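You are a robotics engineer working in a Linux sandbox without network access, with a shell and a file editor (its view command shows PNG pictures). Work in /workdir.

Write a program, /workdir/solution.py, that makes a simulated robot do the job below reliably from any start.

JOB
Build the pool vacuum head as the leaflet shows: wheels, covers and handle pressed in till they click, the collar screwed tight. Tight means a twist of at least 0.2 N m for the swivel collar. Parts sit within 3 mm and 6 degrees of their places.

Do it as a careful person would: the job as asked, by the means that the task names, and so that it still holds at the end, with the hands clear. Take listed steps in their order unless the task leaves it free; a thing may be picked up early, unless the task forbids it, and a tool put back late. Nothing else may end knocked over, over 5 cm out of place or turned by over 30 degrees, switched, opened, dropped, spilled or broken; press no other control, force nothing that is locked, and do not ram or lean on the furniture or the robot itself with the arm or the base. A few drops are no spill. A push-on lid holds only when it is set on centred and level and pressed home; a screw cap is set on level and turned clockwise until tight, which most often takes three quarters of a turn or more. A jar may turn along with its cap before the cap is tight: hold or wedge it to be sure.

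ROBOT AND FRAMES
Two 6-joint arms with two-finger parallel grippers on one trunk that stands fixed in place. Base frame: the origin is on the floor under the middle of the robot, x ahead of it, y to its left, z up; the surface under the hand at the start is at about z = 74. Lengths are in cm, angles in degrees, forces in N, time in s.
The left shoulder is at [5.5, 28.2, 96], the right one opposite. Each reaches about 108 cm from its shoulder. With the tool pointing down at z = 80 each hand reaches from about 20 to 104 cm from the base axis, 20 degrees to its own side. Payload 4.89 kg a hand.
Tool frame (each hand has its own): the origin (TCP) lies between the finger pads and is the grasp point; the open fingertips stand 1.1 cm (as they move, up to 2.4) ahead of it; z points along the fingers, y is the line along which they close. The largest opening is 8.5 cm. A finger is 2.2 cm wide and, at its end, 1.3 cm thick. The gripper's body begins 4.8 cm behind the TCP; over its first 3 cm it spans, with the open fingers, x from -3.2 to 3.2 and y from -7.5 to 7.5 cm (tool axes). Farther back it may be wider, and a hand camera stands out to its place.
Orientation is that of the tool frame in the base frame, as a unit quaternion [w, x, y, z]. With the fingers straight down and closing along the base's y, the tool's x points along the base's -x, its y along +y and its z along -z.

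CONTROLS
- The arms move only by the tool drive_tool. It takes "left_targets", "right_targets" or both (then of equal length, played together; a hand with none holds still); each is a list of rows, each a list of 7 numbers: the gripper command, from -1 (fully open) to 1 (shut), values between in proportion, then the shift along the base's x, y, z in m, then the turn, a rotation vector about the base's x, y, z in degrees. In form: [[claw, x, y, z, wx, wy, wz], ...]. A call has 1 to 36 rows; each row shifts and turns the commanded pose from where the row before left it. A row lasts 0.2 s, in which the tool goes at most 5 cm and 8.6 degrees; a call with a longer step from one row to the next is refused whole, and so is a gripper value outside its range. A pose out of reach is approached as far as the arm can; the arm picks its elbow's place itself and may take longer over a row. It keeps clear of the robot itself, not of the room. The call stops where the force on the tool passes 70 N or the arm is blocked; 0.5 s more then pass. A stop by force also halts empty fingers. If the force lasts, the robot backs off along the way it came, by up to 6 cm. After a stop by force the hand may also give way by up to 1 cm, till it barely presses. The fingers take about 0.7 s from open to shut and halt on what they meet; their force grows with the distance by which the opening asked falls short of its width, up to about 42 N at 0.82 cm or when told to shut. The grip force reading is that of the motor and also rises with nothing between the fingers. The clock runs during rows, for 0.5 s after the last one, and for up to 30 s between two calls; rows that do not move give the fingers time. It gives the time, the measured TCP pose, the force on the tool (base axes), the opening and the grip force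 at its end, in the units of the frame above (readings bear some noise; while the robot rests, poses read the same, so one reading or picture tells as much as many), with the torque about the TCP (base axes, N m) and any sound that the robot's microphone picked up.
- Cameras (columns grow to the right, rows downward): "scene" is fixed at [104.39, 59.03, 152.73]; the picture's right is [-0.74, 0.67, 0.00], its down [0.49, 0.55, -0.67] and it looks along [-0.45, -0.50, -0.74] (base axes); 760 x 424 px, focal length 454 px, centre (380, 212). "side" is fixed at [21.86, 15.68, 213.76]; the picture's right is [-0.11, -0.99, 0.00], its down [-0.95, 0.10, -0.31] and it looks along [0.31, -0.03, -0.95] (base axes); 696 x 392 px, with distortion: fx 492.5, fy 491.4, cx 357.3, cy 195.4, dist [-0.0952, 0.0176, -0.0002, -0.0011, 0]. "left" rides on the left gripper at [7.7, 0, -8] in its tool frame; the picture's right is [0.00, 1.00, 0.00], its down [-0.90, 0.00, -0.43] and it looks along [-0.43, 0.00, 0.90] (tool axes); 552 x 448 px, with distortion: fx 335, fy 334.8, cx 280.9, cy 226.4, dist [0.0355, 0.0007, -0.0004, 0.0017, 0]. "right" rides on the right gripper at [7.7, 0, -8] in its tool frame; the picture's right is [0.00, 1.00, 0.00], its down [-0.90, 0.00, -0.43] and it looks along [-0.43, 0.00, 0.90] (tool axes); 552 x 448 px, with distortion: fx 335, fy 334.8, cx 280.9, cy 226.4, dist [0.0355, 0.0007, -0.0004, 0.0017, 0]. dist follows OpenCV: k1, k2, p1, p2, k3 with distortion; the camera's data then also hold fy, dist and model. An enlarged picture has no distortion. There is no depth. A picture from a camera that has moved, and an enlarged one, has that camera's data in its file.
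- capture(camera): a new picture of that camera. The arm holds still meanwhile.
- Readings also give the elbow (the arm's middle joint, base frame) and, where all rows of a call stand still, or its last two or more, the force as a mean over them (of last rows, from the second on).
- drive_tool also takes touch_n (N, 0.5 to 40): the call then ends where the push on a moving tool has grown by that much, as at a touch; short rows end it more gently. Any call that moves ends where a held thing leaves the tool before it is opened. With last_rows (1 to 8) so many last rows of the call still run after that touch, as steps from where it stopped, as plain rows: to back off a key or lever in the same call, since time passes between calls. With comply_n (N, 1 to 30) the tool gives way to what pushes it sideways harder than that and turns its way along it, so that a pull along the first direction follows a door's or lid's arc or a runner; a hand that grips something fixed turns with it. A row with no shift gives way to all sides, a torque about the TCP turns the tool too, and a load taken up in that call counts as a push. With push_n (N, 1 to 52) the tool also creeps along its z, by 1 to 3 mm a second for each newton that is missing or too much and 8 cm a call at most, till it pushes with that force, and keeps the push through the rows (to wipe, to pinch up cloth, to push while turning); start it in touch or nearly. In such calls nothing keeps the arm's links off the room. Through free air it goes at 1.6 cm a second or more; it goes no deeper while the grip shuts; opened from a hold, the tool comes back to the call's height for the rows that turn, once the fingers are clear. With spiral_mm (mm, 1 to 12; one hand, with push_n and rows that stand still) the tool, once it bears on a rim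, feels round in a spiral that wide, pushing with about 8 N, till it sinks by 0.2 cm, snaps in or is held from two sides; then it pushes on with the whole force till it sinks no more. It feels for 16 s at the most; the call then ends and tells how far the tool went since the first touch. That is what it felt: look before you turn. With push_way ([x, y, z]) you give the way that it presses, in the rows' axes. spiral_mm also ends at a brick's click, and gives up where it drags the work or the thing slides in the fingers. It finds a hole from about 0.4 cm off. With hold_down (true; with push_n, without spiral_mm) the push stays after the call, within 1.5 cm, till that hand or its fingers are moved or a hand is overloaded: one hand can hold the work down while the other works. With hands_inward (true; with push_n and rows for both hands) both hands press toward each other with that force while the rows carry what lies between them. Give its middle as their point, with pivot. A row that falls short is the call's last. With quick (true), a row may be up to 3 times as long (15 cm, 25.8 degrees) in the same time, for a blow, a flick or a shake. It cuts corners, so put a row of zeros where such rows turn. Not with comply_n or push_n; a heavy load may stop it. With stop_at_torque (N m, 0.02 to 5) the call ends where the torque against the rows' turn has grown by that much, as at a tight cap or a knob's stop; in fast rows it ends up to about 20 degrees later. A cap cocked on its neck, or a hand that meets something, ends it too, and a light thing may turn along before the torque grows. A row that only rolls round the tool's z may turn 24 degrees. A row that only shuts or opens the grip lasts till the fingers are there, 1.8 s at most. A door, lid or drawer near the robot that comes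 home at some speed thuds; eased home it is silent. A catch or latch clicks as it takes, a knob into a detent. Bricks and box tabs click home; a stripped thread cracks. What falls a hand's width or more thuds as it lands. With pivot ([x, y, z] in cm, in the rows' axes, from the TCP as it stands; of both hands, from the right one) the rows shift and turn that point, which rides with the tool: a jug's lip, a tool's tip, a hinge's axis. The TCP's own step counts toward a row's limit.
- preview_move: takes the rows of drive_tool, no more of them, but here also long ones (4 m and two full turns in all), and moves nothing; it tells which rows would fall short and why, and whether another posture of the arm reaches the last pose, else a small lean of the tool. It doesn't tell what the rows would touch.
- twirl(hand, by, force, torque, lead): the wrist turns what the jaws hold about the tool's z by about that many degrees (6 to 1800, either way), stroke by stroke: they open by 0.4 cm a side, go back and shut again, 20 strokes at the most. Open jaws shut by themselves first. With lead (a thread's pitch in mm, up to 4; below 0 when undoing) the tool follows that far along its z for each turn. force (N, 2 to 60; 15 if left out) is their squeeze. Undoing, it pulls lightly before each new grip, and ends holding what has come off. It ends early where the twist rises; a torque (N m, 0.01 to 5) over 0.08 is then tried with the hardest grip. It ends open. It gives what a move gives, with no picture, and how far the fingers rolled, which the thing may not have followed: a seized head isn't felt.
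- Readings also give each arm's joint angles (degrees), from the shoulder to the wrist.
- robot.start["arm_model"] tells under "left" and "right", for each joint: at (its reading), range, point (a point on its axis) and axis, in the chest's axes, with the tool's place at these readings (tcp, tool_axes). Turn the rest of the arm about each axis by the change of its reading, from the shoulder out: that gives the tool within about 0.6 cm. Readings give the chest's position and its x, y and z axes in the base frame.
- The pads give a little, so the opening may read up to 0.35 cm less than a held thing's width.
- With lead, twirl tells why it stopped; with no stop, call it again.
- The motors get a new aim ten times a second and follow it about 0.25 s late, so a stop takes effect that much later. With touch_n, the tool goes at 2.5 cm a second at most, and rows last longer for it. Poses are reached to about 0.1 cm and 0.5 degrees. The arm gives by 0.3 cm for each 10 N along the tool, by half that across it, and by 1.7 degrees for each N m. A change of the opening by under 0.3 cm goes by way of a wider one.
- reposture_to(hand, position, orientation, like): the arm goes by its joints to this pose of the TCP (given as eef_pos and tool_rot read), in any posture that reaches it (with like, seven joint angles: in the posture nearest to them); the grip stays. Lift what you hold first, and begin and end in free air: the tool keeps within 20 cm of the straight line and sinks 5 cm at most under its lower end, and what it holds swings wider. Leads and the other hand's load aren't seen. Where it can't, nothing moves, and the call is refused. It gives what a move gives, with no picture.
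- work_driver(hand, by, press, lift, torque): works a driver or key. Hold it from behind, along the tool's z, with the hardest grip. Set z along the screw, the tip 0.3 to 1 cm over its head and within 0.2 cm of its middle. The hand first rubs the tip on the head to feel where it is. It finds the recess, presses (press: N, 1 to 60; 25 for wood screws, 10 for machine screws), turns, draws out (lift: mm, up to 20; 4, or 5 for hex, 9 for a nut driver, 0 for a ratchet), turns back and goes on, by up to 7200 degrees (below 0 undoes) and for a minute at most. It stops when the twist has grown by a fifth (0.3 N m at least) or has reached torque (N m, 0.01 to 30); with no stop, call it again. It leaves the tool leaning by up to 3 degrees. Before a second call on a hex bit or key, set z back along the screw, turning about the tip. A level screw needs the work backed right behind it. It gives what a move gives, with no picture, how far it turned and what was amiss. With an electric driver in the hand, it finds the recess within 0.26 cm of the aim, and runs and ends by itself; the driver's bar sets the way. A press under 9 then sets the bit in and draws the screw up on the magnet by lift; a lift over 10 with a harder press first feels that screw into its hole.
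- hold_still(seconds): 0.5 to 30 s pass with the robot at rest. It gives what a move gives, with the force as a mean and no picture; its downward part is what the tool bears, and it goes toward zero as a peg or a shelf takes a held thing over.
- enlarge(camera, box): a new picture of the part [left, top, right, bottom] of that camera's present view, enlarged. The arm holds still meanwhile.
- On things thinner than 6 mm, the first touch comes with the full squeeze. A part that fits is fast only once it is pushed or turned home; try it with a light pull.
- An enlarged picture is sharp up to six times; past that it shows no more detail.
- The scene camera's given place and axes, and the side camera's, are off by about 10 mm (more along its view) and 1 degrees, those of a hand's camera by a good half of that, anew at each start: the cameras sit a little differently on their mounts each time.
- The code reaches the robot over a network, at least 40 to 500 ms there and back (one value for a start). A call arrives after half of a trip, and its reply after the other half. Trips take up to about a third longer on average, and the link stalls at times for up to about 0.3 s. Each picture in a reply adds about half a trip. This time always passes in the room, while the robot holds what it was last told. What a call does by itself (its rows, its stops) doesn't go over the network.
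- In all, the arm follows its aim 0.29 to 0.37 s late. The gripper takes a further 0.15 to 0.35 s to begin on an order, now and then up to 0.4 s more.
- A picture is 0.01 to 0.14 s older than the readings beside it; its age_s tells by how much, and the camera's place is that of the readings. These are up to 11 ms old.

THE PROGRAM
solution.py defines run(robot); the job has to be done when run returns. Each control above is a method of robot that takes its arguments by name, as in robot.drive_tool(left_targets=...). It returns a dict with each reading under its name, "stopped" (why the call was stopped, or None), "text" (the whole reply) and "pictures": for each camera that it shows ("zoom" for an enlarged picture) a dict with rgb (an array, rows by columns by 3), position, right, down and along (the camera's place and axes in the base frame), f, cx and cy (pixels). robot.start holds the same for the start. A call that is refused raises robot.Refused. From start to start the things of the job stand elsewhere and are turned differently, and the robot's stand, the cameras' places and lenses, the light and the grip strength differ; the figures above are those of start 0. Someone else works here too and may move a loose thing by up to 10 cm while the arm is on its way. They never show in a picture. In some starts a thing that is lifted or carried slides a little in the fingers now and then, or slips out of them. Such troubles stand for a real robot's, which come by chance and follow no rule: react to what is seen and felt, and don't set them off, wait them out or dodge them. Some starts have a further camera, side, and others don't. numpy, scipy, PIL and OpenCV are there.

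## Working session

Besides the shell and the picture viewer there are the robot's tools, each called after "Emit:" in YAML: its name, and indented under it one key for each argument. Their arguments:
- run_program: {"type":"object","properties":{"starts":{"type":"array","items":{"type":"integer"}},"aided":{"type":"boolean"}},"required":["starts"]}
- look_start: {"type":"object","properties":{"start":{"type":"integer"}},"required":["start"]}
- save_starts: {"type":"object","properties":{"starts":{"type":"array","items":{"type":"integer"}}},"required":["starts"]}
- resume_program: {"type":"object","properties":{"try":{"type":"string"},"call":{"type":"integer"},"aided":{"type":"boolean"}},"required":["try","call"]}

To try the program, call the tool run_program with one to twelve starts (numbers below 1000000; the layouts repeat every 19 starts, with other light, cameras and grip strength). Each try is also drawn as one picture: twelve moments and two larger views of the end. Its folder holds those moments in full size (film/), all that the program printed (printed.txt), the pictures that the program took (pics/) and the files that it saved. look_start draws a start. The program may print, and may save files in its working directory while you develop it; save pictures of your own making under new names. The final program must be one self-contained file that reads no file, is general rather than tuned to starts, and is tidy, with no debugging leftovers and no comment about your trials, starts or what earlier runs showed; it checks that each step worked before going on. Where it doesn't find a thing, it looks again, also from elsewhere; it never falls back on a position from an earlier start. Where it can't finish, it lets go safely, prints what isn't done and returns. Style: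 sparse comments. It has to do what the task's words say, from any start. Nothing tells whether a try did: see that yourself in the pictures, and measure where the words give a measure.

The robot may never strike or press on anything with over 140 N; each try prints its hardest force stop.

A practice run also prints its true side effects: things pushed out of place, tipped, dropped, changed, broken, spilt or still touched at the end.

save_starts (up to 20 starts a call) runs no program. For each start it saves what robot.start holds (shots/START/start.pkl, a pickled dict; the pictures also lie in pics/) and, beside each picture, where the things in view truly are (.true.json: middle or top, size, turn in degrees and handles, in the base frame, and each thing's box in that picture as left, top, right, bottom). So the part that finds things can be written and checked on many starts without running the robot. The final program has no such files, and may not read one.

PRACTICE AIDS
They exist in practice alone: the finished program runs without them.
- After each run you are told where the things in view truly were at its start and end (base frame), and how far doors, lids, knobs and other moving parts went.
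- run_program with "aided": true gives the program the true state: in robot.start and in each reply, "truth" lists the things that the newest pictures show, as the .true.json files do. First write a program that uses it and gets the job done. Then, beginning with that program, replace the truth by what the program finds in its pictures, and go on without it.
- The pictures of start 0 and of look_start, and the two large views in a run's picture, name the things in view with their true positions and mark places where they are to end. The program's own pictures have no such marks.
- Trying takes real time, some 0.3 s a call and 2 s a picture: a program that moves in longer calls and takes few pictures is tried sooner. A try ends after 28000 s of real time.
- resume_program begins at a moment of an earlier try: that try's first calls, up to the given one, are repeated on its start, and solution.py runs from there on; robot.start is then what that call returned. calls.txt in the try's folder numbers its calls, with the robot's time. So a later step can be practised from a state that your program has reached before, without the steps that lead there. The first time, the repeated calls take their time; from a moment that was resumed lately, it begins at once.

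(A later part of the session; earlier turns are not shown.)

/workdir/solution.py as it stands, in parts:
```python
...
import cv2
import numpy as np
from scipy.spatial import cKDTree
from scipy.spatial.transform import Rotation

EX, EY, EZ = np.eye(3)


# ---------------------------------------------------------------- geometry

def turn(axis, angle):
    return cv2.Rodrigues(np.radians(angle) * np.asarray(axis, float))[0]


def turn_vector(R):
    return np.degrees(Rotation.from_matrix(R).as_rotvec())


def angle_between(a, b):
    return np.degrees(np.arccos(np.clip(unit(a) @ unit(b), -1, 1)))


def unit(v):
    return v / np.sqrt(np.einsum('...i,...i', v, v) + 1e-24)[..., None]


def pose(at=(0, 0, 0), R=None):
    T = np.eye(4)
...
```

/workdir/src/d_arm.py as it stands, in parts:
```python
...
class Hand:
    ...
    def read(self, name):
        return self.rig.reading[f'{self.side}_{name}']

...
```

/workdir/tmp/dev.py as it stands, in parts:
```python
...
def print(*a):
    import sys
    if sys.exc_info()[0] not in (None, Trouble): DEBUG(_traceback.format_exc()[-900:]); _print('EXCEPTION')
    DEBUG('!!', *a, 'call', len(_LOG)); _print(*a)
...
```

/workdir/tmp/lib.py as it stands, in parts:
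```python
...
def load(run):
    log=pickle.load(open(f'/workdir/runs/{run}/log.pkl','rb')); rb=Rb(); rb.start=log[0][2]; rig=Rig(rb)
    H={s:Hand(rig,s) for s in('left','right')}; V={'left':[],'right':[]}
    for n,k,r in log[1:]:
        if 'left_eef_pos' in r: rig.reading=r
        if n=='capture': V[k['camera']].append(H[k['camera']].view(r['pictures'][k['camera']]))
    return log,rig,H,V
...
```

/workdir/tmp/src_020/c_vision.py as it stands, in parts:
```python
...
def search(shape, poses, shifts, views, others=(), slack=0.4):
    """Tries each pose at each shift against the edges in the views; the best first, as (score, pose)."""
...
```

Emit:
run_program:
  starts: [2022,2023,2024,2025,2026,2027,2028,2029,2030,2031,2032,2033]
  aided: false

```text
start 2022: the program ran to its end; ended at 831 s after 482 calls; force stops 0; side effects: vac wheel0 on the floor; picture: runs/025_start2022/film.png
truly, at the start (base frame, cm): vacuum plate middle [68.8, -2.8, 75.8], turned -94.0 degrees; steel weight middle [57.8, -25.5, 74.9], turned 129.0 degrees; steel weight middle [56.6, -19.6, 74.9], turned 125.0 degrees; steel weight middle [81.5, -14.8, 74.9], turned -114.0 degrees; steel weight middle [89.9, -26.1, 74.9], turned 60.0 degrees; hose swivel middle [90.5, -0.6, 76.0], turned 146.0 degrees; vacuum wheel middle [58.5, 28.8, 76.0], turned 19.0 degrees; vacuum wheel middle [67.5, 40.0, 76.0], turned -150.0 degrees; vacuum wheel middle [58.4, 18.9, 76.0], turned -120.0 degrees; vacuum wheel middle [88.4, 18.1, 76.0], turned 160.0 degrees; weight cover middle [92.9, -17.7, 75.1], turned 93.0 degrees; weight cover middle [62.8, -44.7, 75.1], turned 172.0 degrees; swivel collar middle [75.2, -28.2, 74.9], turned 129.0 degrees; pole handle middle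 [94.9, 8.2, 79.9], turned -106.0 degrees; parts holder middle [73.8, 26.0, 74.6], turned -90.0 degrees
truly, at the end (base frame, cm): vacuum plate middle [68.8, -2.7, 75.8], turned -94.0 degrees; steel weight middle [57.8, -25.5, 74.9], turned 129.0 degrees; steel weight middle [56.6, -19.6, 74.9], turned 125.0 degrees; steel weight middle [81.5, -14.8, 74.9], turned -114.0 degrees; steel weight middle [89.9, -26.1, 74.9], turned 60.0 degrees; hose swivel middle [90.5, -0.6, 76.0], turned 146.0 degrees; vacuum wheel middle [102.2, 80.5, 2.0], turned -22.0 degrees; vacuum wheel middle [65.6, 11.6, 76.1], turned 87.0 degrees; vacuum wheel middle [63.9, -16.4, 76.1], turned -93.0 degrees; vacuum wheel middle [71.9, -16.9, 76.1], turned 87.0 degrees; weight cover middle [92.9, -17.7, 75.1], turned 93.0 degrees; weight cover middle [62.8, -44.7, 75.1], turned 172.0 degrees; swivel collar middle [75.2, -28.2, 74.9], turned 129.0 degrees; pole handle middle [94.9, 8.2, 79.9], turned -106.0 degrees
fitting the wheel: the left hand did not get through: stopped in row 9 (left hand): the held thing left the tool; the commanded pose is now the measured one
fitting the wheel: the left hand did not get through: stopped in row 11 (left hand): the held thing left the tool; the commanded pose is now the measured one
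fitting the wheel: the left hand did not get through: stopped in row 16 (left hand): the held thing left the tool; the commanded pose is now the measured one
fitting the wheel: none is to be seen
fitting the wheel: none is to be seen
fitting the wheel: none is to be seen
fitting the wheel: none is to be seen
fitting the wheel: none is to be seen
fitting the wheel: it is not where it was
fitting the wheel: none is to be seen
fitting the wheel: none is to be seen
fitting the wheel: none is to be seen
fitting the wheel: none is to be seen
fitting the wheel: none is to be seen
fitting the wheel: none is to be seen
Stopped: fitting the wheel failed too often
Not done: fitting the wheel, fitting the weight, fitting the cover, fitting the swivel, fitting the collar, tightening the collar, fitting the handle
calls 483 cpu 60 wall 895 t 831.0

start 2023: the program ran to its end; ended at 576 s after 223 calls; force stops 0; side effects: none; picture: runs/025_start2023/film.png
truly, at the start (base frame, cm): vacuum plate middle [75.4, 0.9, 75.8], turned -90.0 degrees; steel weight middle [70.6, -48.3, 74.9], turned -101.0 degrees; steel weight middle [80.8, -42.7, 74.9], turned -37.0 degrees; steel weight middle [63.0, -39.8, 74.9], turned 109.0 degrees; steel weight middle [89.6, -28.6, 74.9], turned -17.0 degrees; hose swivel middle [93.9, 6.7, 76.0], turned 165.0 degrees; vacuum wheel middle [65.5, 38.5, 76.0], turned -96.0 degrees; vacuum wheel middle [89.0, 13.8, 76.0], turned 158.0 degrees; vacuum wheel middle [63.0, 16.7, 76.0], turned 126.0 degrees; vacuum wheel middle [91.8, -7.6, 76.0], turned 83.0 degrees; weight cover middle [79.6, -23.3, 75.1], turned 60.0 degrees; weight cover middle [98.2, -24.2, 75.1], turned 5.0 degrees; swivel collar middle [69.1,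 -24.1, 74.9], turned -99.0 degrees; pole handle middle [64.0, 24.1, 79.9], turned -113.0 degrees; parts holder middle [78.8, 26.0, 74.6], turned -90.0 degrees
truly, at the end (base frame, cm): vacuum plate middle [75.4, 0.4, 75.8], turned -92.0 degrees; steel weight middle [74.5, 8.8, 76.3], turned -92.0 degrees; steel weight middle [76.8, 8.8, 76.3], turned -92.0 degrees; steel weight middle [76.2, -7.8, 76.3], turned 88.0 degrees; steel weight middle [74.0, -7.8, 76.3], turned -92.0 degrees; hose swivel middle [78.0, 0.3, 78.5], turned 163.0 degrees; vacuum wheel middle [79.8, 14.3, 76.1], turned -92.0 degrees; vacuum wheel middle [70.9, -13.4, 76.1], turned 89.0 degrees; vacuum wheel middle [78.9, -13.7, 76.1], turned 88.0 degrees; vacuum wheel middle [71.8, 14.6, 76.1], turned 88.0 degrees; weight cover middle [75.7, 8.7, 76.6], turned 88.0 degrees; weight cover middle [75.1, -7.9, 76.6], turned -2.0 degrees; swivel collar middle [78.0, 0.4, 76.7], turned 81.0 degrees; pole handle middle [70.2, 0.6, 81.3], turned -92.0 degrees
The vacuum head is built.
calls 224 cpu 16 wall 946 t 575.4

start 2024: the program ran to its end; ended at 603 s after 251 calls; force stops 0; side effects: none; picture: runs/025_start2024/film.png
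truly, at the start (base frame, cm): vacuum plate middle [72.7, 5.7, 75.8], turned -89.0 degrees; steel weight middle [74.4, -37.5, 74.9], turned 152.0 degrees; steel weight middle [76.1, -21.1, 74.9], turned 132.0 degrees; steel weight middle [86.1, -20.7, 74.9], turned 115.0 degrees; steel weight middle [90.1, -26.8, 74.9], turned -47.0 degrees; hose swivel middle [85.1, 16.3, 76.0], turned 107.0 degrees; vacuum wheel middle [83.6, 48.9, 76.0], turned 85.0 degrees; vacuum wheel middle [93.7, 20.4, 76.0], turned 25.0 degrees; vacuum wheel middle [67.5, 26.6, 76.0], turned 170.0 degrees; vacuum wheel middle [75.6, 48.6, 76.0], turned -120.0 degrees; weight cover middle [91.5, -1.9, 75.1], turned 49.0 degrees; weight cover middle [101.1, -13.7, 75.1], turned -104.0 degrees; swivel collar middle [94.6, 7.2, 74.9], turned 86.0 degrees; pole handle middle [63.8, 36.3, 79.9], turned -92.0 degrees; parts holder middle [78.8, 36.0, 74.6], turned -90.0 degrees
truly, at the end (base frame, cm): vacuum plate middle [72.6, 5.6, 75.8], turned -89.0 degrees; steel weight middle [73.5, 13.9, 76.3], turned 91.0 degrees; steel weight middle [71.2, 14.0, 76.3], turned 91.0 degrees; steel weight middle [71.6, -2.7, 76.3], turned 93.0 degrees; steel weight middle [73.8, -2.6, 76.3], turned -89.0 degrees; hose swivel middle [75.2, 5.7, 78.5], turned 109.0 degrees; vacuum wheel middle [68.3, 19.5, 76.1], turned 91.0 degrees; vacuum wheel middle [76.3, 19.7, 76.1], turned 91.0 degrees; vacuum wheel middle [68.9, -8.5, 76.1], turned 91.0 degrees; vacuum wheel middle [76.9, -8.3, 76.1], turned -89.0 degrees; weight cover middle [72.4, 13.9, 76.6], turned 91.0 degrees; weight cover middle [72.7, -2.7, 76.6], turned -179.0 degrees; swivel collar middle [75.2, 5.7, 76.7], turned -68.0 degrees;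 pole handle middle [67.4, 5.5, 81.3], turned -87.0 degrees
fitting the weight: the right hand did not get through: stopped in row 8 (right hand): the held thing left the tool; the commanded pose is now the measured one
fitting the collar: the fingers did not close on it
The vacuum head is built.
calls 252 cpu 17 wall 878 t 602.9

start 2025: the program ran to its end; ended at 527 s after 218 calls; force stops 0; side effects: none; picture: runs/025_start2025/film.png
truly, at the start (base frame, cm): vacuum plate middle [67.6, -9.0, 75.8], turned -88.0 degrees; steel weight middle [58.4, -32.4, 74.9], turned -117.0 degrees; steel weight middle [58.7, -47.6, 74.9], turned 42.0 degrees; steel weight middle [81.1, -10.1, 74.9], turned 116.0 degrees; steel weight middle [67.2, -40.9, 74.9], turned 164.0 degrees; hose swivel middle [87.1, 5.3, 76.0], turned -103.0 degrees; vacuum wheel middle [98.9, 12.3, 76.0], turned -103.0 degrees; vacuum wheel middle [89.9, -3.3, 76.0], turned -26.0 degrees; vacuum wheel middle [60.6, 30.9, 76.0], turned 53.0 degrees; vacuum wheel middle [95.9, 22.2, 76.0], turned 75.0 degrees; weight cover middle [65.6, -32.1, 75.1], turned -118.0 degrees; weight cover middle [82.4, -31.2, 75.1], turned -67.0 degrees; swivel collar middle [85.0, -20.1, 74.9], turned -87.0 degrees; pole handle middle [61.1, 12.5, 79.9], turned -73.0 degrees; parts holder middle [73.8, 21.0, 74.6], turned -90.0 degrees
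truly, at the end (base frame, cm): vacuum plate middle [67.5, -9.1, 75.8], turned -88.0 degrees; steel weight middle [68.3, -0.8, 76.3], turned -88.0 degrees; steel weight middle [69.0, -17.3, 76.3], turned 94.0 degrees; steel weight middle [66.1, -0.8, 76.3], turned 92.0 degrees; steel weight middle [66.8, -17.4, 76.3], turned 93.0 degrees; hose swivel middle [70.1, -9.0, 78.5], turned -100.0 degrees; vacuum wheel middle [70.9, 5.1, 76.1], turned -88.0 degrees; vacuum wheel middle [72.1, -22.9, 76.1], turned -88.0 degrees; vacuum wheel middle [64.1, -23.2, 76.1], turned 92.0 degrees; vacuum wheel middle [62.9, 4.7, 76.1], turned 92.0 degrees; weight cover middle [67.9, -17.4, 76.6], turned -88.0 degrees; weight cover middle [67.2, -0.8, 76.6], turned -87.0 degrees; swivel collar middle [70.1, -9.0, 76.7], turned 98.0 degrees; pole handle middle [62.3, -9.3, 81.3], turned -86.0 degrees
The vacuum head is built.
calls 219 cpu 16 wall 902 t 527.1

start 2026: the program ran to its end; ended at 640 s after 276 calls; force stops 0; side effects: none; picture: runs/025_start2026/film.png
truly, at the start (base frame, cm): vacuum plate middle [68.0, 8.0, 75.8], turned -90.0 degrees; steel weight middle [67.6, -36.5, 74.9], turned 153.0 degrees; steel weight middle [56.3, -4.3, 74.9], turned -31.0 degrees; steel weight middle [95.3, -23.0, 74.9], turned -110.0 degrees; steel weight middle [74.7, -25.6, 74.9], turned 94.0 degrees; hose swivel middle [94.5, -6.4, 76.0], turned -177.0 degrees; vacuum wheel middle [64.9, 50.8, 76.0], turned -165.0 degrees; vacuum wheel middle [56.4, 16.1, 76.0], turned 21.0 degrees; vacuum wheel middle [91.4, 38.9, 76.0], turned 130.0 degrees; vacuum wheel middle [83.4, 19.2, 76.0], turned 41.0 degrees; weight cover middle [84.6, 3.9, 75.1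], turned 40.0 degrees; weight cover middle [83.8, -5.3, 75.1], turned -118.0 degrees; swivel collar middle [83.4, -21.1, 74.9], turned -4.0 degrees; pole handle middle [72.4, 50.1, 79.9], turned -117.0 degrees; parts holder middle [73.8, 36.0, 74.6], turned -90.0 degrees
truly, at the end (base frame, cm): vacuum plate middle [68.0, 8.0, 75.8], turned -92.0 degrees; steel weight middle [69.3, 16.2, 76.3], turned 88.0 degrees; steel weight middle [68.8, -0.2, 76.3], turned -92.0 degrees; steel weight middle [66.5, -0.2, 76.3], turned -92.0 degrees; steel weight middle [67.1, 16.3, 76.3], turned 88.0 degrees; hose swivel middle [70.5, 7.9, 78.5], turned -176.0 degrees; vacuum wheel middle [72.4, 21.9, 76.1], turned -92.0 degrees; vacuum wheel middle [64.5, 22.1, 76.1], turned -92.0 degrees; vacuum wheel middle [71.5, -6.1, 76.1], turned 88.0 degrees; vacuum wheel middle [63.5, -5.8, 76.1], turned 88.0 degrees; weight cover middle [67.7, -0.3, 76.6], turned -2.0 degrees; weight cover middle [68.3, 16.3, 76.6], turned -92.0 degrees; swivel collar middle [70.6, 7.9, 76.7], turned 171.0 degrees; pole handle middle [62.8, 8.2, 81.3], turned -93.0 degrees
fitting the wheel: the right hand did not get through: stopped in row 15 (right hand): the held thing left the tool; the commanded pose is now the measured one
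fitting the wheel: it is not where it was
fitting the weight: the fingers did not close on it
fitting the weight: the right hand did not get through: stopped in row 7 (right hand): the held thing left the tool; the commanded pose is now the measured one
The vacuum head is built.
calls 277 cpu 21 wall 1007 t 639.6

start 2027: the program ran to its end; ended at 1066 s after 568 calls; force stops 0; side effects: vac wheel1 on the floor; vac handle on the floor; picture: runs/025_start2027/film.png
truly, at the start (base frame, cm): vacuum plate middle [59.2, -7.6, 75.8], turned -91.0 degrees; steel weight middle [62.6, -52.5, 74.9], turned -168.0 degrees; steel weight middle [68.1, -32.9, 74.9], turned -115.0 degrees; steel weight middle [75.5, -27.8, 74.9], turned 113.0 degrees; steel weight middle [75.0, -35.1, 74.9], turned 159.0 degrees; hose swivel middle [80.4, -8.7, 76.0], turned -110.0 degrees; vacuum wheel middle [54.9, 17.4, 76.0], turned -122.0 degrees; vacuum wheel middle [65.1, 32.1, 76.0], turned -178.0 degrees; vacuum wheel middle [73.7, 0.5, 76.0], turned -174.0 degrees; vacuum wheel middle [71.6, 32.7, 76.0], turned -94.0 degrees; weight cover middle [85.1, -29.7, 75.1], turned -131.0 degrees; weight cover middle [82.9, -39.8, 75.1], turned -14.0 degrees; swivel collar middle [87.0, -19.1, 74.9], turned -7.0 degrees; pole handle middle [55.6, 31.5, 79.9], turned 122.0 degrees; parts holder middle [68.8, 21.0, 74.6], turned -90.0 degrees
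truly, at the end (base frame, cm): vacuum plate middle [59.3, -7.6, 75.8], turned -91.0 degrees; steel weight middle [62.6, -52.5, 74.9], turned -168.0 degrees; steel weight middle [68.1, -32.9, 74.9], turned -115.0 degrees; steel weight middle [75.5, -27.8, 74.9], turned 113.0 degrees; steel weight middle [75.0, -35.1, 74.9], turned 159.0 degrees; hose swivel middle [80.4, -8.7, 76.0], turned -110.0 degrees; vacuum wheel middle [63.0, -21.7, 76.1], turned -91.0 degrees; vacuum wheel middle [55.0, -21.5, 76.1], turned -92.0 degrees; vacuum wheel middle [55.6, 6.5, 76.1], turned -91.0 degrees; weight cover middle [85.1, -29.7, 75.1], turned -131.0 degrees; weight cover middle [82.9, -39.8, 75.1], turned -14.0 degrees; swivel collar middle [87.0, -19.1, 74.9], turned -7.0 degrees; pole handle middle [34.8, 30.7, 1.3], turned 55.0 degrees
fitting the wheel: the right hand did not get through: stopped in row 17 (right hand): the held thing left the tool; the commanded pose is now the measured one
fitting the wheel: none is to be seen
fitting the wheel: none is to be seen
fitting the wheel: none is to be seen
fitting the wheel: none is to be seen
fitting the wheel: none is to be seen
fitting the wheel: none is to be seen
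fitting the wheel: none is to be seen
fitting the wheel: none is to be seen
fitting the wheel: none is to be seen
fitting the wheel: none is to be seen
fitting the wheel: none is to be seen
fitting the wheel: none is to be seen
fitting the wheel: none is to be seen
fitting the wheel: none is to be seen
fitting the wheel: none is to be seen
Stopped: fitting the wheel failed too often
Not done: fitting the wheel, fitting the weight, fitting the cover, fitting the swivel, fitting the collar, tightening the collar, fitting the handle
calls 569 cpu 84 wall 1191 t 1066.0

start 2028: the program ran to its end; ended at 1492 s after 862 calls; force stops 0; side effects: none; picture: runs/025_start2028/film.png
truly, at the start (base frame, cm): vacuum plate middle [72.7, -12.9, 75.8], turned -93.0 degrees; steel weight middle [67.1, -35.4, 74.9], turned 127.0 degrees; steel weight middle [87.5, -49.6, 74.9], turned -109.0 degrees; steel weight middle [85.5, -40.4, 74.9], turned -15.0 degrees; steel weight middle [60.8, -13.7, 74.9], turned -92.0 degrees; hose swivel middle [63.1, 10.1, 76.0], turned -164.0 degrees; vacuum wheel middle [93.1, 16.7, 76.0], turned -159.0 degrees; vacuum wheel middle [85.6, 2.1, 76.0], turned 0.0 degrees; vacuum wheel middle [91.1, -16.4, 76.0], turned 58.0 degrees; vacuum wheel middle [90.9, 27.7, 76.0], turned -109.0 degrees; weight cover middle [79.5, -53.6, 75.1], turned 152.0 degrees; weight cover middle [66.7, -47.3, 75.1], turned 37.0 degrees; swivel collar middle [89.3, -28.7, 74.9], turned 92.0 degrees; pole handle middle [92.0, 5.9, 79.9], turned -13.0 degrees; parts holder middle [78.8, 16.0, 74.6], turned -90.0 degrees
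truly, at the end (base frame, cm): vacuum plate middle [72.7, -12.9, 75.8], turned -93.0 degrees; steel weight middle [67.1, -35.4, 74.9], turned 127.0 degrees; steel weight middle [87.5, -49.6, 74.9], turned -109.0 degrees; steel weight middle [85.5, -40.4, 74.9], turned -15.0 degrees; steel weight middle [60.8, -13.7, 74.9], turned -92.0 degrees; hose swivel middle [63.1, 10.1, 76.0], turned -164.0 degrees; vacuum wheel middle [69.4, 1.3, 76.1], turned -93.0 degrees; vacuum wheel middle [98.1, 5.7, 75.5], turned -18.0 degrees; vacuum wheel middle [68.0, -26.7, 76.1], turned 87.0 degrees; vacuum wheel middle [76.0, -27.1, 76.1], turned -93.0 degrees; weight cover middle [79.5, -53.6, 75.1], turned 152.0 degrees; weight cover middle [66.7, -47.3, 75.1], turned 37.0 degrees; swivel collar middle [89.3, -28.7, 74.9], turned 92.0 degrees; pole handle middle [92.1, 6.0, 79.9], turned -13.0 degrees
fitting the wheel: the right hand did not get through: stopped in row 8 (right hand): the held thing left the tool; the commanded pose is now the measured one
fitting the wheel: none is to be seen
fitting the wheel: none is to be seen
fitting the wheel: none is to be seen
fitting the wheel: none is to be seen
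fitting the wheel: none is to be seen
fitting the wheel: none is to be seen
fitting the wheel: none is to be seen
fitting the wheel: none is to be seen
fitting the wheel: none is to be seen
fitting the wheel: none is to be seen
fitting the wheel: none is to be seen
fitting the wheel: none is to be seen
fitting the wheel: none is to be seen
fitting the wheel: none is to be seen
Stopped: fitting the wheel failed too often
Not done: fitting the wheel, fitting the weight, fitting the cover, fitting the swivel, fitting the collar, tightening the collar, fitting the handle
calls 863 cpu 227 wall 1563 t 1492.1

start 2029: the program ran to its end; ended at 539 s after 255 calls; force stops 0; side effects: none; picture: runs/025_start2029/film.png
truly, at the start (base frame, cm): vacuum plate middle [58.0, -2.0, 75.8], turned -90.0 degrees; steel weight middle [53.0, -33.9, 74.9], turned -157.0 degrees; steel weight middle [52.2, -26.0, 74.9], turned 57.0 degrees; steel weight middle [86.3, -14.1, 74.9], turned 97.0 degrees; steel weight middle [71.0, -10.0, 74.9], turned 132.0 degrees; hose swivel middle [84.5, 23.3, 76.0], turned -170.0 degrees; vacuum wheel middle [82.1, 13.5, 76.0], turned -175.0 degrees; vacuum wheel middle [71.5, 37.4, 76.0], turned 1.0 degrees; vacuum wheel middle [74.0, -2.2, 76.0], turned 136.0 degrees; vacuum wheel middle [46.5, 9.7, 76.0], turned -32.0 degrees; weight cover middle [66.7, -26.5, 75.1], turned -174.0 degrees; weight cover middle [80.4, -23.6, 75.1], turned -42.0 degrees; swivel collar middle [71.8, 14.7, 74.9], turned -32.0 degrees; pole handle middle [51.9, 35.1, 79.9], turned -96.0 degrees; parts holder middle [63.8, 26.0, 74.6], turned -90.0 degrees
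truly, at the end (base frame, cm): vacuum plate middle [58.0, -1.9, 75.8], turned -91.0 degrees; steel weight middle [59.2, 6.4, 76.3], turned -91.0 degrees; steel weight middle [56.8, -10.2, 76.3], turned -91.0 degrees; steel weight middle [59.1, -10.2, 76.3], turned 89.0 degrees; steel weight middle [57.0, 6.4, 76.3], turned 89.0 degrees; hose swivel middle [60.5, -2.0, 78.5], turned -171.0 degrees; vacuum wheel middle [54.2, 12.1, 76.1], turned -91.0 degrees; vacuum wheel middle [62.2, 12.0, 76.1], turned 89.0 degrees; vacuum wheel middle [53.8, -15.9, 76.1], turned 90.0 degrees; vacuum wheel middle [61.8, -16.0, 76.1], turned -91.0 degrees; weight cover middle [57.9, -10.2, 76.6], turned 179.0 degrees; weight cover middle [58.1, 6.4, 76.6], turned -1.0 degrees; swivel collar middle [60.6, -2.0, 76.7], turned 146.0 degrees; pole handle middle [52.8, -1.9, 81.3], turned -91.0 degrees
fitting the weight: the left hand did not get through: stopped in row 8 (left hand): the held thing left the tool; the commanded pose is now the measured one
fitting the collar: the fingers did not close on it
The vacuum head is built.
calls 256 cpu 17 wall 924 t 539.1

start 2030: the program ran to its end; ended at 605 s after 249 calls; force stops 0; side effects: none; picture: runs/025_start2030/film.png
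truly, at the start (base frame, cm): vacuum plate middle [74.2, 10.4, 75.8], turned -89.0 degrees; steel weight middle [61.8, 2.6, 74.9], turned -17.0 degrees; steel weight middle [61.7, -3.5, 74.9], turned -136.0 degrees; steel weight middle [64.0, -25.6, 74.9], turned 139.0 degrees; steel weight middle [76.6, -18.7, 74.9], turned -154.0 degrees; hose swivel middle [93.4, 24.6, 76.0], turned -30.0 degrees; vacuum wheel middle [93.9, 34.2, 76.0], turned -85.0 degrees; vacuum wheel middle [94.6, 44.4, 76.0], turned 35.0 degrees; vacuum wheel middle [88.0, 15.0, 76.0], turned 1.0 degrees; vacuum wheel middle [82.4, 49.5, 76.0], turned 104.0 degrees; weight cover middle [79.2, -28.7, 75.1], turned 138.0 degrees; weight cover middle [84.4, -17.0, 75.1], turned 123.0 degrees; swivel collar middle [91.4, -7.7, 74.9], turned 116.0 degrees; pole handle middle [87.0, 22.0, 79.9], turned -23.0 degrees; parts holder middle [78.8, 36.0, 74.6], turned -90.0 degrees
truly, at the end (base frame, cm): vacuum plate middle [74.0, 10.6, 75.8], turned -89.0 degrees; steel weight middle [75.2, 2.3, 76.3], turned 92.0 degrees; steel weight middle [73.0, 2.3, 76.3], turned -89.0 degrees; hose swivel middle [76.6, 10.7, 78.5], turned -28.0 degrees; vacuum wheel middle [78.3, -3.3, 76.1], turned -89.0 degrees; vacuum wheel middle [70.3, -3.5, 76.1], turned 91.0 degrees; vacuum wheel middle [77.7, 24.7, 76.1], turned 91.0 degrees; vacuum wheel middle [69.7, 24.5, 76.1], turned -89.0 degrees; weight cover middle [73.9, 18.9, 76.6], turned -179.0 degrees; weight cover middle [74.2, 2.3, 76.6], turned 91.0 degrees; swivel collar middle [76.6, 10.7, 76.7], turned -63.0 degrees; pole handle middle [68.8, 10.5, 81.3], turned -89.0 degrees
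fitting the wheel: the fingers did not close on it
The vacuum head is built.
calls 250 cpu 35 wall 988 t 605.4

start 2031: the program ran to its end; ended at 473 s after 213 calls; force stops 0; side effects: none; picture: runs/025_start2031/film.png
truly, at the start (base frame, cm): vacuum plate middle [50.6, -3.4, 75.8], turned -88.0 degrees; steel weight middle [46.0, -23.1, 74.9], turned -171.0 degrees; steel weight middle [47.9, -43.1, 74.9], turned 42.0 degrees; steel weight middle [73.0, -35.2, 74.9], turned -92.0 degrees; steel weight middle [64.9, -24.8, 74.9], turned 15.0 degrees; hose swivel middle [76.0, -9.1, 76.0], turned 154.0 degrees; vacuum wheel middle [47.1, 30.0, 76.0], turned -103.0 degrees; vacuum wheel middle [78.9, 14.1, 76.0], turned -64.0 degrees; vacuum wheel middle [64.4, -3.1, 76.0], turned -103.0 degrees; vacuum wheel middle [77.8, 8.0, 76.0], turned -174.0 degrees; weight cover middle [45.7, -32.8, 75.1], turned 180.0 degrees; weight cover middle [76.5, -21.7, 75.1], turned -81.0 degrees; swivel collar middle [64.6, -17.2, 74.9], turned 113.0 degrees; pole handle middle [72.8, -0.5, 79.9], turned -58.0 degrees; parts holder middle [58.8, 21.0, 74.6], turned -90.0 degrees
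truly, at the end (base frame, cm): vacuum plate middle [49.9, -3.3, 75.8], turned -90.0 degrees; steel weight middle [48.8, 5.1, 76.3], turned 90.0 degrees; steel weight middle [48.9, -11.6, 76.3], turned 90.0 degrees; steel weight middle [51.0, 5.0, 76.3], turned -90.0 degrees; steel weight middle [51.2, -11.5, 76.3], turned 90.0 degrees; hose swivel middle [52.5, -3.3, 78.5], turned 156.0 degrees; vacuum wheel middle [46.0, -17.3, 76.1], turned -90.0 degrees; vacuum wheel middle [45.9, 10.7, 76.1], turned -90.0 degrees; vacuum wheel middle [54.0, -17.3, 76.1], turned -90.0 degrees; vacuum wheel middle [53.9, 10.7, 76.1], turned -89.0 degrees; weight cover middle [50.0, -11.6, 76.6], turned -180.0 degrees; weight cover middle [49.9, 5.0, 76.6], turned -90.0 degrees; swivel collar middle [52.5, -3.3, 76.7], turned -65.0 degrees; pole handle middle [44.7, -3.3, 81.3], turned -89.0 degrees
The vacuum head is built.
calls 214 cpu 16 wall 880 t 472.8

start 2032: the program ran to its end; ended at 667 s after 278 calls; force stops 0; side effects: none; picture: runs/025_start2032/film.png
truly, at the start (base frame, cm): vacuum plate middle [76.3, -4.3, 75.8], turned 93.0 degrees; steel weight middle [70.4, -27.6, 74.9], turned 14.0 degrees; steel weight middle [84.4, -26.2, 74.9], turned 38.0 degrees; steel weight middle [76.9, -30.0, 74.9], turned 160.0 degrees; steel weight middle [72.8, -37.1, 74.9], turned 87.0 degrees; hose swivel middle [98.9, 14.9, 76.0], turned 45.0 degrees; vacuum wheel middle [72.9, 14.3, 76.0], turned 168.0 degrees; vacuum wheel middle [106.7, 28.3, 76.0], turned -177.0 degrees; vacuum wheel middle [85.9, 40.6, 76.0], turned -23.0 degrees; vacuum wheel middle [75.5, 34.8, 76.0], turned 109.0 degrees; weight cover middle [91.5, -9.9, 75.1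], turned -116.0 degrees; weight cover middle [92.8, -26.3, 75.1], turned 131.0 degrees; swivel collar middle [95.3, -0.4, 74.9], turned -3.0 degrees; pole handle middle [90.3, 16.5, 79.9], turned -18.0 degrees; parts holder middle [83.8, 26.0, 74.6], turned -90.0 degrees
truly, at the end (base frame, cm): vacuum plate middle [75.9, -4.3, 75.8], turned 93.0 degrees; steel weight middle [76.6, 4.1, 76.3], turned -87.0 degrees; steel weight middle [75.2, -12.6, 76.3], turned 93.0 degrees; steel weight middle [74.3, 4.0, 76.3], turned 93.0 degrees; hose swivel middle [73.3, -4.4, 78.5], turned 49.0 degrees; vacuum wheel middle [80.6, -18.0, 76.1], turned 93.0 degrees; vacuum wheel middle [79.1, 9.9, 76.1], turned 93.0 degrees; vacuum wheel middle [72.6, -18.5, 76.1], turned -87.0 degrees; vacuum wheel middle [71.1, 9.5, 76.1], turned 93.0 degrees; weight cover middle [76.3, -12.5, 76.6], turned -87.0 degrees; weight cover middle [75.4, 4.0, 76.6], turned 93.0 degrees; swivel collar middle [73.3, -4.4, 76.7], turned -179.0 degrees; pole handle middle [81.0, -4.0, 81.3], turned -87.0 degrees
fitting the weight: the fingers did not close on it
The vacuum head is built.
calls 279 cpu 33 wall 1021 t 666.4

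start 2033: the program ran to its end; ended at 496 s after 213 calls; force stops 0; side effects: none; picture: runs/025_start2033/film.png
truly, at the start (base frame, cm): vacuum plate middle [55.0, 7.2, 75.8], turned -91.0 degrees; steel weight middle [79.5, -6.1, 74.9], turned 128.0 degrees; steel weight middle [71.0, -17.8, 74.9], turned -96.0 degrees; steel weight middle [81.4, -18.5, 74.9], turned 179.0 degrees; steel weight middle [65.9, -15.1, 74.9], turned 20.0 degrees; hose swivel middle [69.8, 22.4, 76.0], turned -139.0 degrees; vacuum wheel middle [77.8, 17.6, 76.0], turned 165.0 degrees; vacuum wheel middle [49.7, 45.7, 76.0], turned 126.0 degrees; vacuum wheel middle [73.0, 2.4, 76.0], turned -178.0 degrees; vacuum wheel middle [86.5, 15.1, 76.0], turned -36.0 degrees; weight cover middle [61.3, -25.3, 75.1], turned 172.0 degrees; weight cover middle [69.5, -38.5, 75.1], turned -24.0 degrees; swivel collar middle [72.4, 9.7, 74.9], turned -71.0 degrees; pole handle middle [48.9, 29.2, 79.9], turned 121.0 degrees; parts holder middle [63.8, 36.0, 74.6], turned -90.0 degrees
truly, at the end (base frame, cm): vacuum plate middle [54.9, 7.3, 75.8], turned -91.0 degrees; steel weight middle [53.8, 15.7, 76.3], turned 89.0 degrees; steel weight middle [56.1, 15.5, 76.3], turned -90.0 degrees; steel weight middle [56.0, -1.1, 76.3], turned 90.0 degrees; steel weight middle [53.7, -1.0, 76.3], turned 90.0 degrees; hose swivel middle [57.5, 7.2, 78.5], turned -139.0 degrees; vacuum wheel middle [50.7, -6.7, 76.1], turned 90.0 degrees; vacuum wheel middle [58.7, -6.8, 76.1], turned 89.0 degrees; vacuum wheel middle [59.1, 21.2, 76.1], turned -91.0 degrees; vacuum wheel middle [51.1, 21.3, 76.1], turned 89.0 degrees; weight cover middle [54.8, -1.0, 76.6],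 turned 179.0 degrees; weight cover middle [55.0, 15.6, 76.6], turned -1.0 degrees; swivel collar middle [57.5, 7.3, 76.7], turned 111.0 degrees; pole handle middle [49.7, 7.3, 81.3], turned 88.0 degrees; parts holder middle [63.8, 36.0, 74.6], turned -90.0 degrees
The vacuum head is built.
calls 214 cpu 18 wall 876 t 496.1
```

```bash
cd /workdir; for s in 2022 2027 2028; do echo == $s; grep -v '^seed\|^calib\|^fixture' runs/025_start$s/debug.txt | grep -v 'plate\|lowered\|held \[' | head -32 | cut -c1-170; done; cat tmp/slips.py
```

```text
== 2022
wheel left [88.56 18.17 75.94] cost 5.73 lean 0.0 t 129.7 call 74
  refine [0.53 0.53] [ 0.04 -0.03] 2.27
  gap 3.92 [-0.02 -0.04  0.02]
wheel left [67.61 40.03 75.94] cost 5.84 lean 0.0 t 154.9 call 86
  refine [0.53 0.53] [0.08 0.04] 1.05
  gap 3.95 [0.02 0.03 0.06]
!! fitting the wheel: the left hand did not get through: stopped in row 9 (left hand): the held thing left the tool; the commanded pose is now the measured one call 92
wheel left [58.44 19.02 75.95] cost 4.42 lean 0.0 t 180.6 call 100
  refine [0.5 0.5] [0.06 0.03] 1.85
  gap 3.91 [ 0.12 -0.01  0.04]
wheel left [58.6  28.79 75.94] cost 5.02 lean 0.0 t 204.7 call 112
  refine [0.52 0.52] [0.11 0.05] -0.4
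  gap 3.92 [ 0.01  0.04 -0.03]
!! fitting the wheel: the left hand did not get through: stopped in row 11 (left hand): the held thing left the tool; the commanded pose is now the measured one call 118
gone wheel [66.6  39.12 75.44]
relay wheel left [69.76 40.5  75.43] 0.24 call 138
  refine [0.1  0.49] [1.33 0.82] -10.0
  gap 4.05 [-0.03 -0.09 -0.01]
!! fitting the wheel: the left hand did not get through: stopped in row 16 (left hand): the held thing left the tool; the commanded pose is now the measured one call 144
relay wheel left [71.16 33.85 75.44] 0.24 call 152
  refine [0.25 0.63] [-0.07  0.4 ] -10.0
  gap 4.03 [0.01 0.03 0.03]
wheel left [89.83 36.4  75.94] cost 5.31 lean 0.0 t 302.3 call 163
  refine [0.53 0.53] [-0.13 -0.28] -0.68
  gap 3.93 [ 0.01 -0.04 -0.01]
!! fitting the wheel: none is to be seen call 198
!! fitting the wheel: none is to be seen call 222
!! fitting the wheel: none is to be seen call 246
!! fitting the wheel: none is to be seen call 270
!! fitting the wheel: none is to be seen call 294
wheel right [ 79.59 -12.93  76.63] cost 20.3 lean 32.0 t 558.5 call 318
gone wheel [ 79.59 -12.93  76.63]
== 2027
wheel right [73.63  0.53 75.99] cost 5.53 lean 0.0 t 60.5 call 37
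  refine [0.6 0.6] [ 0.09 -0.02] 0.28
  gap 3.93 [-0.02 -0.01  0.01]
wheel right [54.84 17.31 75.99] cost 4.46 lean 0.0 t 92.8 call 49
  refine [0.55 0.55] [0.08 0.14] 0.0
  gap 3.95 [0.04 0.01 0.04]
wheel left [71.59 32.72 75.99] cost 14.32 lean 0.0 t 118.1 call 61
  refine [0.6 0.6] [-0.06  0.06] -0.72
  gap 3.91 [-0.02 -0.02 -0.01]
wheel right [65.   32.08 75.99] cost 20.64 lean 24.0 t 145.7 call 74
  refine [0.61 0.61] [0.03 0.11] -0.37
  gap 3.92 [0.02 0.06 0.06]
!! fitting the wheel: the right hand did not get through: stopped in row 17 (right hand): the held thing left the tool; the commanded pose is now the measured one call 81
gone handle [55.64 31.4  79.89]
!! fitting the wheel: none is to be seen call 118
!! fitting the wheel: none is to be seen call 154
!! fitting the wheel: none is to be seen call 178
!! fitting the wheel: none is to be seen call 202
!! fitting the wheel: none is to be seen call 232
!! fitting the wheel: none is to be seen call 256
!! fitting the wheel: none is to be seen call 310
!! fitting the wheel: none is to be seen call 334
!! fitting the wheel: none is to be seen call 358
!! fitting the wheel: none is to be seen call 394
!! fitting the wheel: none is to be seen call 418
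!! fitting the wheel: none is to be seen call 466
!! fitting the wheel: none is to be seen call 490
gone wheel [ 81.08 -32.36  77.57]
!! fitting the wheel: none is to be seen call 544
!! fitting the wheel: none is to be seen call 568
!! Stopped: fitting the wheel failed too often call 568
!! Not done: fitting the wheel, fitting the weight, fitting the cover, fitting the swivel, fitting the collar, tightening the collar, fitting the handle call 569
== 2028
wheel right [ 91.12 -16.44  76.  ] cost 6.97 lean 0.0 t 52.8 call 37
  refine [0.46 0.46] [-0.03  0.14] -0.78
  gap 3.9 [-0.   -0.03  0.13]
wheel right [85.67  2.1  76.  ] cost 11.19 lean 12.0 t 79.2 call 49
  refine [0.55 0.55] [-0.08  0.09] 0.11
  gap 3.99 [-0.14 -0.02 -0.07]
!! fitting the wheel: the right hand did not get through: stopped in row 8 (right hand): the held thing left the tool; the commanded pose is now the measured one call 55
relay wheel left [90.84 27.78 76.  ] 0.24 call 68
  refine [0.56 0.56] [ 0.03 -0.02] -1.08
  gap 3.9 [ 0.13 -0.01 -0.11]
wheel right [ 84.66 -12.82  75.99] cost 9.2 lean 0.0 t 145.9 call 80
  refine [0.48 0.48] [ 0.16 -0.18] -0.62
  gap 3.92 [0.05 0.01 0.02]
wheel left [93.09 16.73 76.  ] cost 13.44 lean 12.0 t 174.5 call 93
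  refine [0.51 0.51] [ 0.04 -0.04] -0.86
  gap 3.99 [0.1  0.03 0.01]
!! fitting the wheel: none is to be seen call 160
!! fitting the wheel: none is to be seen call 214
!! fitting the wheel: none is to be seen call 268
!! fitting the wheel: none is to be seen call 322
!! fitting the wheel: none is to be seen call 376
!! fitting the wheel: none is to be seen call 430
!! fitting the wheel: none is to be seen call 484
!! fitting the wheel: none is to be seen call 538
!! fitting the wheel: none is to be seen call 592
!! fitting the wheel: none is to be seen call 646
!! fitting the wheel: none is to be seen call 700
!! fitting the wheel: none is to be seen call 754
!! fitting the wheel: none is to be seen call 808
!! fitting the wheel: none is to be seen call 862
!! Stopped: fitting the wheel failed too often call 862
!! Not done: fitting the wheel, fitting the weight, fitting the cover, fitting the swivel, fitting the collar, tightening the collar, fitting the handle call 863
import pickle,glob,re,numpy as np,sys,os
np.set_printoptions(suppress=True,legacy='1.25')
for f in sorted(glob.glob('runs/0[01]*/debug.txt')+glob.glob('runs/0[2-9]*/debug.txt')):
    if f[5:8]<sys.argv[1]: continue
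    L=open(f).read().split('\n')
    hits=[i for i,l in enumerate(L) if l.startswith('!!') and ('left the tool' in l or 'slipped' in l) and 'call' in l]
    if not hits: continue
    log=pickle.load(open(f.replace('debug.txt','log.pkl'),'rb'))
    for i in hits:
        c=int(L[i].split('call')[-1])-1; n,k,r=log[c]
        s='left' if 'left_targets' in k else 'right'
        j=c-1
        while s+'_eef_pos' not in log[j][2]: j-=1
        pick=[l for l in L[:i] if ' cost ' in l][-1]
        print(f.split('/')[1],pick.split(' cost')[0],'| from',np.round(log[j][2][s+'_eef_pos'],0),'stop at',np.round(r.get(s+'_eef_pos',0),0),r.get('heard') or '')
        for l in L[i+1:i+8]:
            if l.startswith('seed'): print('       ',l[:70])
            else: break
```

```bash
cd /workdir; cat > tmp/slips2.py <<'EOF'
import pickle,glob,re,numpy as np,sys,os
from scipy.spatial.transform import Rotation
np.set_printoptions(suppress=True,legacy='1.25',linewidth=200)
for f in sorted(glob.glob('runs/*/debug.txt')):
    if f[5:8]<sys.argv[1] or not os.path.exists(f.replace('debug.txt','log.pkl')): continue
    L=open(f).read().split('\n')
    hits=[i for i,l in enumerate(L) if l.startswith('!!') and ('left the tool' in l or 'slipped' in l) and 'call' in l]
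    if not hits: continue
    log=pickle.load(open(f.replace('debug.txt','log.pkl'),'rb'))
    for i in hits:
        c=int(L[i].split('call')[-1])-1; n,k,r=log[c]
        s='left' if 'left_targets' in k else 'right'
        j=c-1
        while s+'_eef_pos' not in log[j][2]: j-=1
        pick=[l for l in L[:i] if ' cost ' in l or l.startswith('relay')][-1]
        rows=np.array(k[s+'_targets']); P=np.array(log[j][2][s+'_eef_pos'])+np.cumsum(rows[:,1:4]*100,0)
        m=re.search(r'row (\d+)',r['stopped'] or ''); row=int(m.group(1)) if m else -1
        w,*v=r[s+'_tool_rot']; R=Rotation.from_quat([*v,w]).as_matrix()
        print(f.split('/')[1],c,pick[:38],'| row',row,'/',len(rows),'dt %.1f'%(r['t']-log[j][2]['t']),'stop',np.round(r[s+'_eef_pos'],0),'3 rows before',P[max(row-4,0)].round(0),'step',(rows[max(row-4,0),1:4]*100).round(1),'tool x',R[:2,0].round(1),r.get('heard') or '')
        for l in L[i+1:i+8]:
            if l.startswith('seed'): print('       ',l[:60])
            else: break
EOF
python3 tmp/slips2.py 025
```

```text
025_start2022 91 wheel left [67.61 40.03 75.94] cost 5. | row 9 / 23 dt 2.3 stop [69. 28. 84.] 3 rows before [69. 30. 84.] step [ 0.  -3.3 -0. ] tool x [-0.7 -0.7] 
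        seed [66.64 39.21] 3 [(0.53, 'wheel'), (0.47, 'wheel'), (0.2
025_start2022 117 wheel left [58.6  28.79 75.94] cost 5. | row 11 / 15 dt 2.7 stop [71. 21. 84.] 3 rows before [70. 23. 84.] step [ 0.5 -2.  -0. ] tool x [-0.7 -0.7] 
        seed [70.12 40.74] 3 [(0.26, 'wheel'), (0.25, 'wheel'), (0.2
025_start2022 143 relay wheel left [69.76 40.5  75.43] 0 | row 16 / 25 dt 3.7 stop [79. 40. 83.] 3 rows before [78. 41. 83.] step [ 0.7 -0.1  0. ] tool x [-0.1 -1. ] 
        seed [71.07 33.63] 2 [(0.45, 'wheel'), (0.4, 'wheel'), (0.39
025_start2024 92 weight right [ 74.35 -37.48  74.92] co | row 8 / 20 dt 2.3 stop [ 74. -28.  83.] 3 rows before [ 74. -31.  83.] step [-0.1  3.4 -0. ] tool x [-0.6 -0.8] 
        seed [ 74.56 -37.7 ] 3 [(0.74, 'weight'), (0.74, 'weight'), 
025_start2026 42 wheel right [56.39 16.08 76.  ] cost 7 | row 15 / 18 dt 3.7 stop [68. -1. 84.] 3 rows before [68.  1. 84.] step [ 0.  -2.5 -0. ] tool x [-0.3 -1. ] 
        seed [57.76 17.83] 3 [(0.39, 'wheel'), (0.39, 'wheel'), (0.3
025_start2026 175 weight right [ 70.72 -16.17  74.9 ] co | row 7 / 11 dt 2.1 stop [70. -9. 83.] 3 rows before [ 70. -12.  83.] step [-0.2  1.9 -0. ] tool x [-0.8 -0.6] 
        seed [ 71.09 -16.  ] 3 [(0.74, 'weight'), (0.74, 'weight'), 
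025_start2027 80 wheel right [65.   32.08 75.99] cost 2 | row 17 / 22 dt 4.1 stop [64. 13. 91.] 3 rows before [64. 15. 92.] step [-0.1 -1.7  0. ] tool x [ 0.4 -0.9] thud, thud
025_start2028 54 wheel right [85.67  2.1  76.  ] cost 1 | row 8 / 19 dt 2.1 stop [84. -3. 91.] 3 rows before [85. -1. 91.] step [-0.8 -2.4  0. ] tool x [-1.  -0.2] 
        seed [96.66  5.19] 2 [(0.29, 'wheel'), (0.27, 'wheel'), (0.1
        seed [96.31  5.08] 3 [(0.23, 'wheel'), (0.21, 'wheel'), (0.1
025_start2029 103 weight left [ 52.13 -25.92  74.89] cos | row 8 / 15 dt 2.2 stop [ 58. -20.  83.] 3 rows before [ 58. -23.  83.] step [ 0.1  3.2 -0. ] tool x [-0.9  0.4] 
        seed [ 49.99 -26.52] 3 [(0.7, 'weight'), (0.7, 'weight'), (0
```

```bash
cd /workdir; cat > tmp/e.py <<'EOF'
import pickle,numpy as np
np.set_printoptions(suppress=True,linewidth=200)
out={}
for run,c in (('025_start2022',91),('025_start2022',117),('025_start2022',143),('025_start2026',42),('025_start2027',80),('025_start2028',54)):
    log=pickle.load(open(f'runs/{run}/log.pkl','rb')); n,k,r=log[c]; s='left' if 'left_targets' in k else 'right'
    rows=np.array(k[s+'_targets']); out[run,c]=(s,rows.tolist(),log[c-1][2][s+'_eef_pos'])
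    print(run,c,s,[ (log[i][0],list(log[i][1])[:1],log[i][2].get('t')) for i in (c-2,c-1,c)],log[c-1][2][s+'_finger_force'],r[s+'_finger_gap'])
    print((rows[:12,1:4]*100).round(1).tolist())
pickle.dump(out,open('tmp/slipcases.pkl','wb'))
EOF
python3 tmp/e.py; sed -n 114,119p runs/025_start2022/calls.txt
```

```text
025_start2022 91 left [('drive_tool', ['left_targets'], 163.8), ('drive_tool', ['left_targets'], 165.9), ('drive_tool', ['left_targets'], 168.2)] 34.1 0.01
[[0.0, 0.0, 3.0], [0.0, 0.0, 3.0], [1.1, 0.0, 0.0], [0.0, -3.3, -0.0], [0.0, -3.3, -0.0], [0.0, -3.3, -0.0], [0.0, -3.3, -0.0], [0.0, -3.3, -0.0], [0.0, -3.3, -0.0], [0.0, -3.3, -0.0], [0.0, -3.3, -0.0], [0.0, -3.3, -0.0]]
025_start2022 117 left [('drive_tool', ['left_targets'], 212.5), ('drive_tool', ['left_targets'], 214.6), ('drive_tool', ['left_targets'], 217.3)] 33.4 0.0
[[0.0, 0.0, 3.0], [0.0, 0.0, 3.0], [3.4, 0.0, 0.0], [3.4, 0.0, 0.0], [3.4, 0.0, 0.0], [0.5, -2.0, -0.0], [0.5, -2.0, -0.0], [0.5, -2.0, -0.0], [0.5, -2.0, -0.0], [0.5, -2.0, -0.0], [0.5, -2.0, -0.0], [0.5, -2.0, -0.0]]
025_start2022 143 left [('drive_tool', ['left_targets'], 260.1), ('drive_tool', ['left_targets'], 262.0), ('drive_tool', ['left_targets'], 265.7)] 33.5 0.0
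[[0.0, 0.0, 3.0], [0.0, 0.0, 3.0], [0.7, -0.1, 0.0], [0.7, -0.1, 0.0], [0.7, -0.1, 0.0], [0.7, -0.1, 0.0], [0.7, -0.1, 0.0], [0.7, -0.1, 0.0], [0.7, -0.1, 0.0], [0.7, -0.1, 0.0], [0.7, -0.1, 0.0], [0.7, -0.1, 0.0]]
025_start2026 42 right [('drive_tool', ['right_targets'], 70.3), ('drive_tool', ['right_targets'], 71.9), ('drive_tool', ['right_targets'], 75.6)] 39.6 0.0
[[0.0, 0.0, 3.0], [0.0, 0.0, 3.0], [2.9, 0.0, 0.0], [2.9, 0.0, 0.0], [2.9, 0.0, 0.0], [2.9, 0.0, 0.0], [0.0, -2.5, -0.0], [0.0, -2.5, -0.0], [0.0, -2.5, -0.0], [0.0, -2.5, -0.0], [0.0, -2.5, -0.0], [0.0, -2.5, -0.0]]
025_start2027 80 right [('drive_tool', ['right_targets'], 160.6), ('drive_tool', ['right_targets'], 162.9), ('drive_tool', ['right_targets'], 167.0)] 33.7 0.0
[[0.0, 0.0, 3.4], [0.0, 0.0, 3.4], [0.0, 0.0, 3.4], [0.0, 0.0, 3.4], [-0.1, -1.7, 0.0], [-0.1, -1.7, 0.0], [-0.1, -1.7, 0.0], [-0.1, -1.7, 0.0], [-0.1, -1.7, 0.0], [-0.1, -1.7, 0.0], [-0.1, -1.7, 0.0], [-0.1, -1.7, 0.0]]
025_start2028 54 right [('drive_tool', ['right_targets'], 89.1), ('drive_tool', ['right_targets'], 90.4), ('drive_tool', ['right_targets'], 92.5)] 42.6 0.0
[[0.0, 0.0, 3.4], [0.0, 0.0, 3.4], [0.0, 0.0, 3.4], [0.0, 0.0, 3.4], [-0.8, -2.4, 0.0], [-0.8, -2.4, 0.0], [-0.8, -2.4, 0.0], [-0.8, -2.4, 0.0], [-0.8, -2.4, 0.0], [-0.8, -2.4, 0.0], [-0.8, -2.4, 0.0], [-0.8, -2.4, 0.0]]
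114 210.4 s drive_tool
115 212.5 s drive_tool
116 214.6 s drive_tool
117 217.3 s drive_tool
118 219.0 s drive_tool
119 220.5 s drive_tool
```

```bash
cd /workdir; cat > tmp/mk.py <<'EOF'
import pickle,sys
run,c,mode=sys.argv[1],int(sys.argv[2]),sys.argv[3]
s,rows,at=pickle.load(open('tmp/slipcases.pkl','rb'))[run,c]
open('solution.py','w').write(f'''
import numpy as np
S,ROWS,AT,MODE={s!r},{rows!r},{at!r},{mode!r}
def run(robot):
    st=robot.start; idx=[None]
    def show(tag,r):
        W=[t for t in r.get('truth') or [] if 'wheel' in t['name']]
        W=[t for t in W if not any(np.allclose(t['centre'],o,atol=0.25) for o in OTHERS)]
        print(tag,r.get('t'),r.get(S+'_eef_pos'),r.get(S+'_finger_gap'),r.get(S+'_finger_force'),[(t['centre'],t['yaw'],t['tilt']) for t in W],r.get('heard') or '',(r.get('stopped') or '')[:60])
    r=robot.capture(camera=S); r=robot.capture(camera='scene')
    OTHERS=[t['centre'] for t in r['truth'] if 'wheel' in t['name'] and np.linalg.norm(np.subtract(t['centre'],AT))>3]
    def go(rows): return robot.drive_tool(**{{S+'_targets':[list(map(float,x)) for x in rows]}})
    if MODE=='steps':
        for row in ROWS[:6]:
            r=go([row]); show('row',r)
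            if r[S+'_finger_gap']<3: break
    else:
        claw,div=map(float,MODE.split(','))
        rows=[np.r_[claw,np.array(x[1:])/div] for x in ROWS for _ in range(int(div))]
        if claw<1: show('grip',go([[claw,0,0,0,0,0,0]]*3))
        for k in range(0,len(rows),36):
            r=go(rows[k:k+36]); show('moved',r)
            if r['stopped']: break
    for k in range(2): show('pic',robot.capture(camera='scene'))
    show('end',robot.hold_still(seconds=3))
''')
EOF
python3 tmp/mk.py 025_start2022 117 steps
```

```text
(no output)
```

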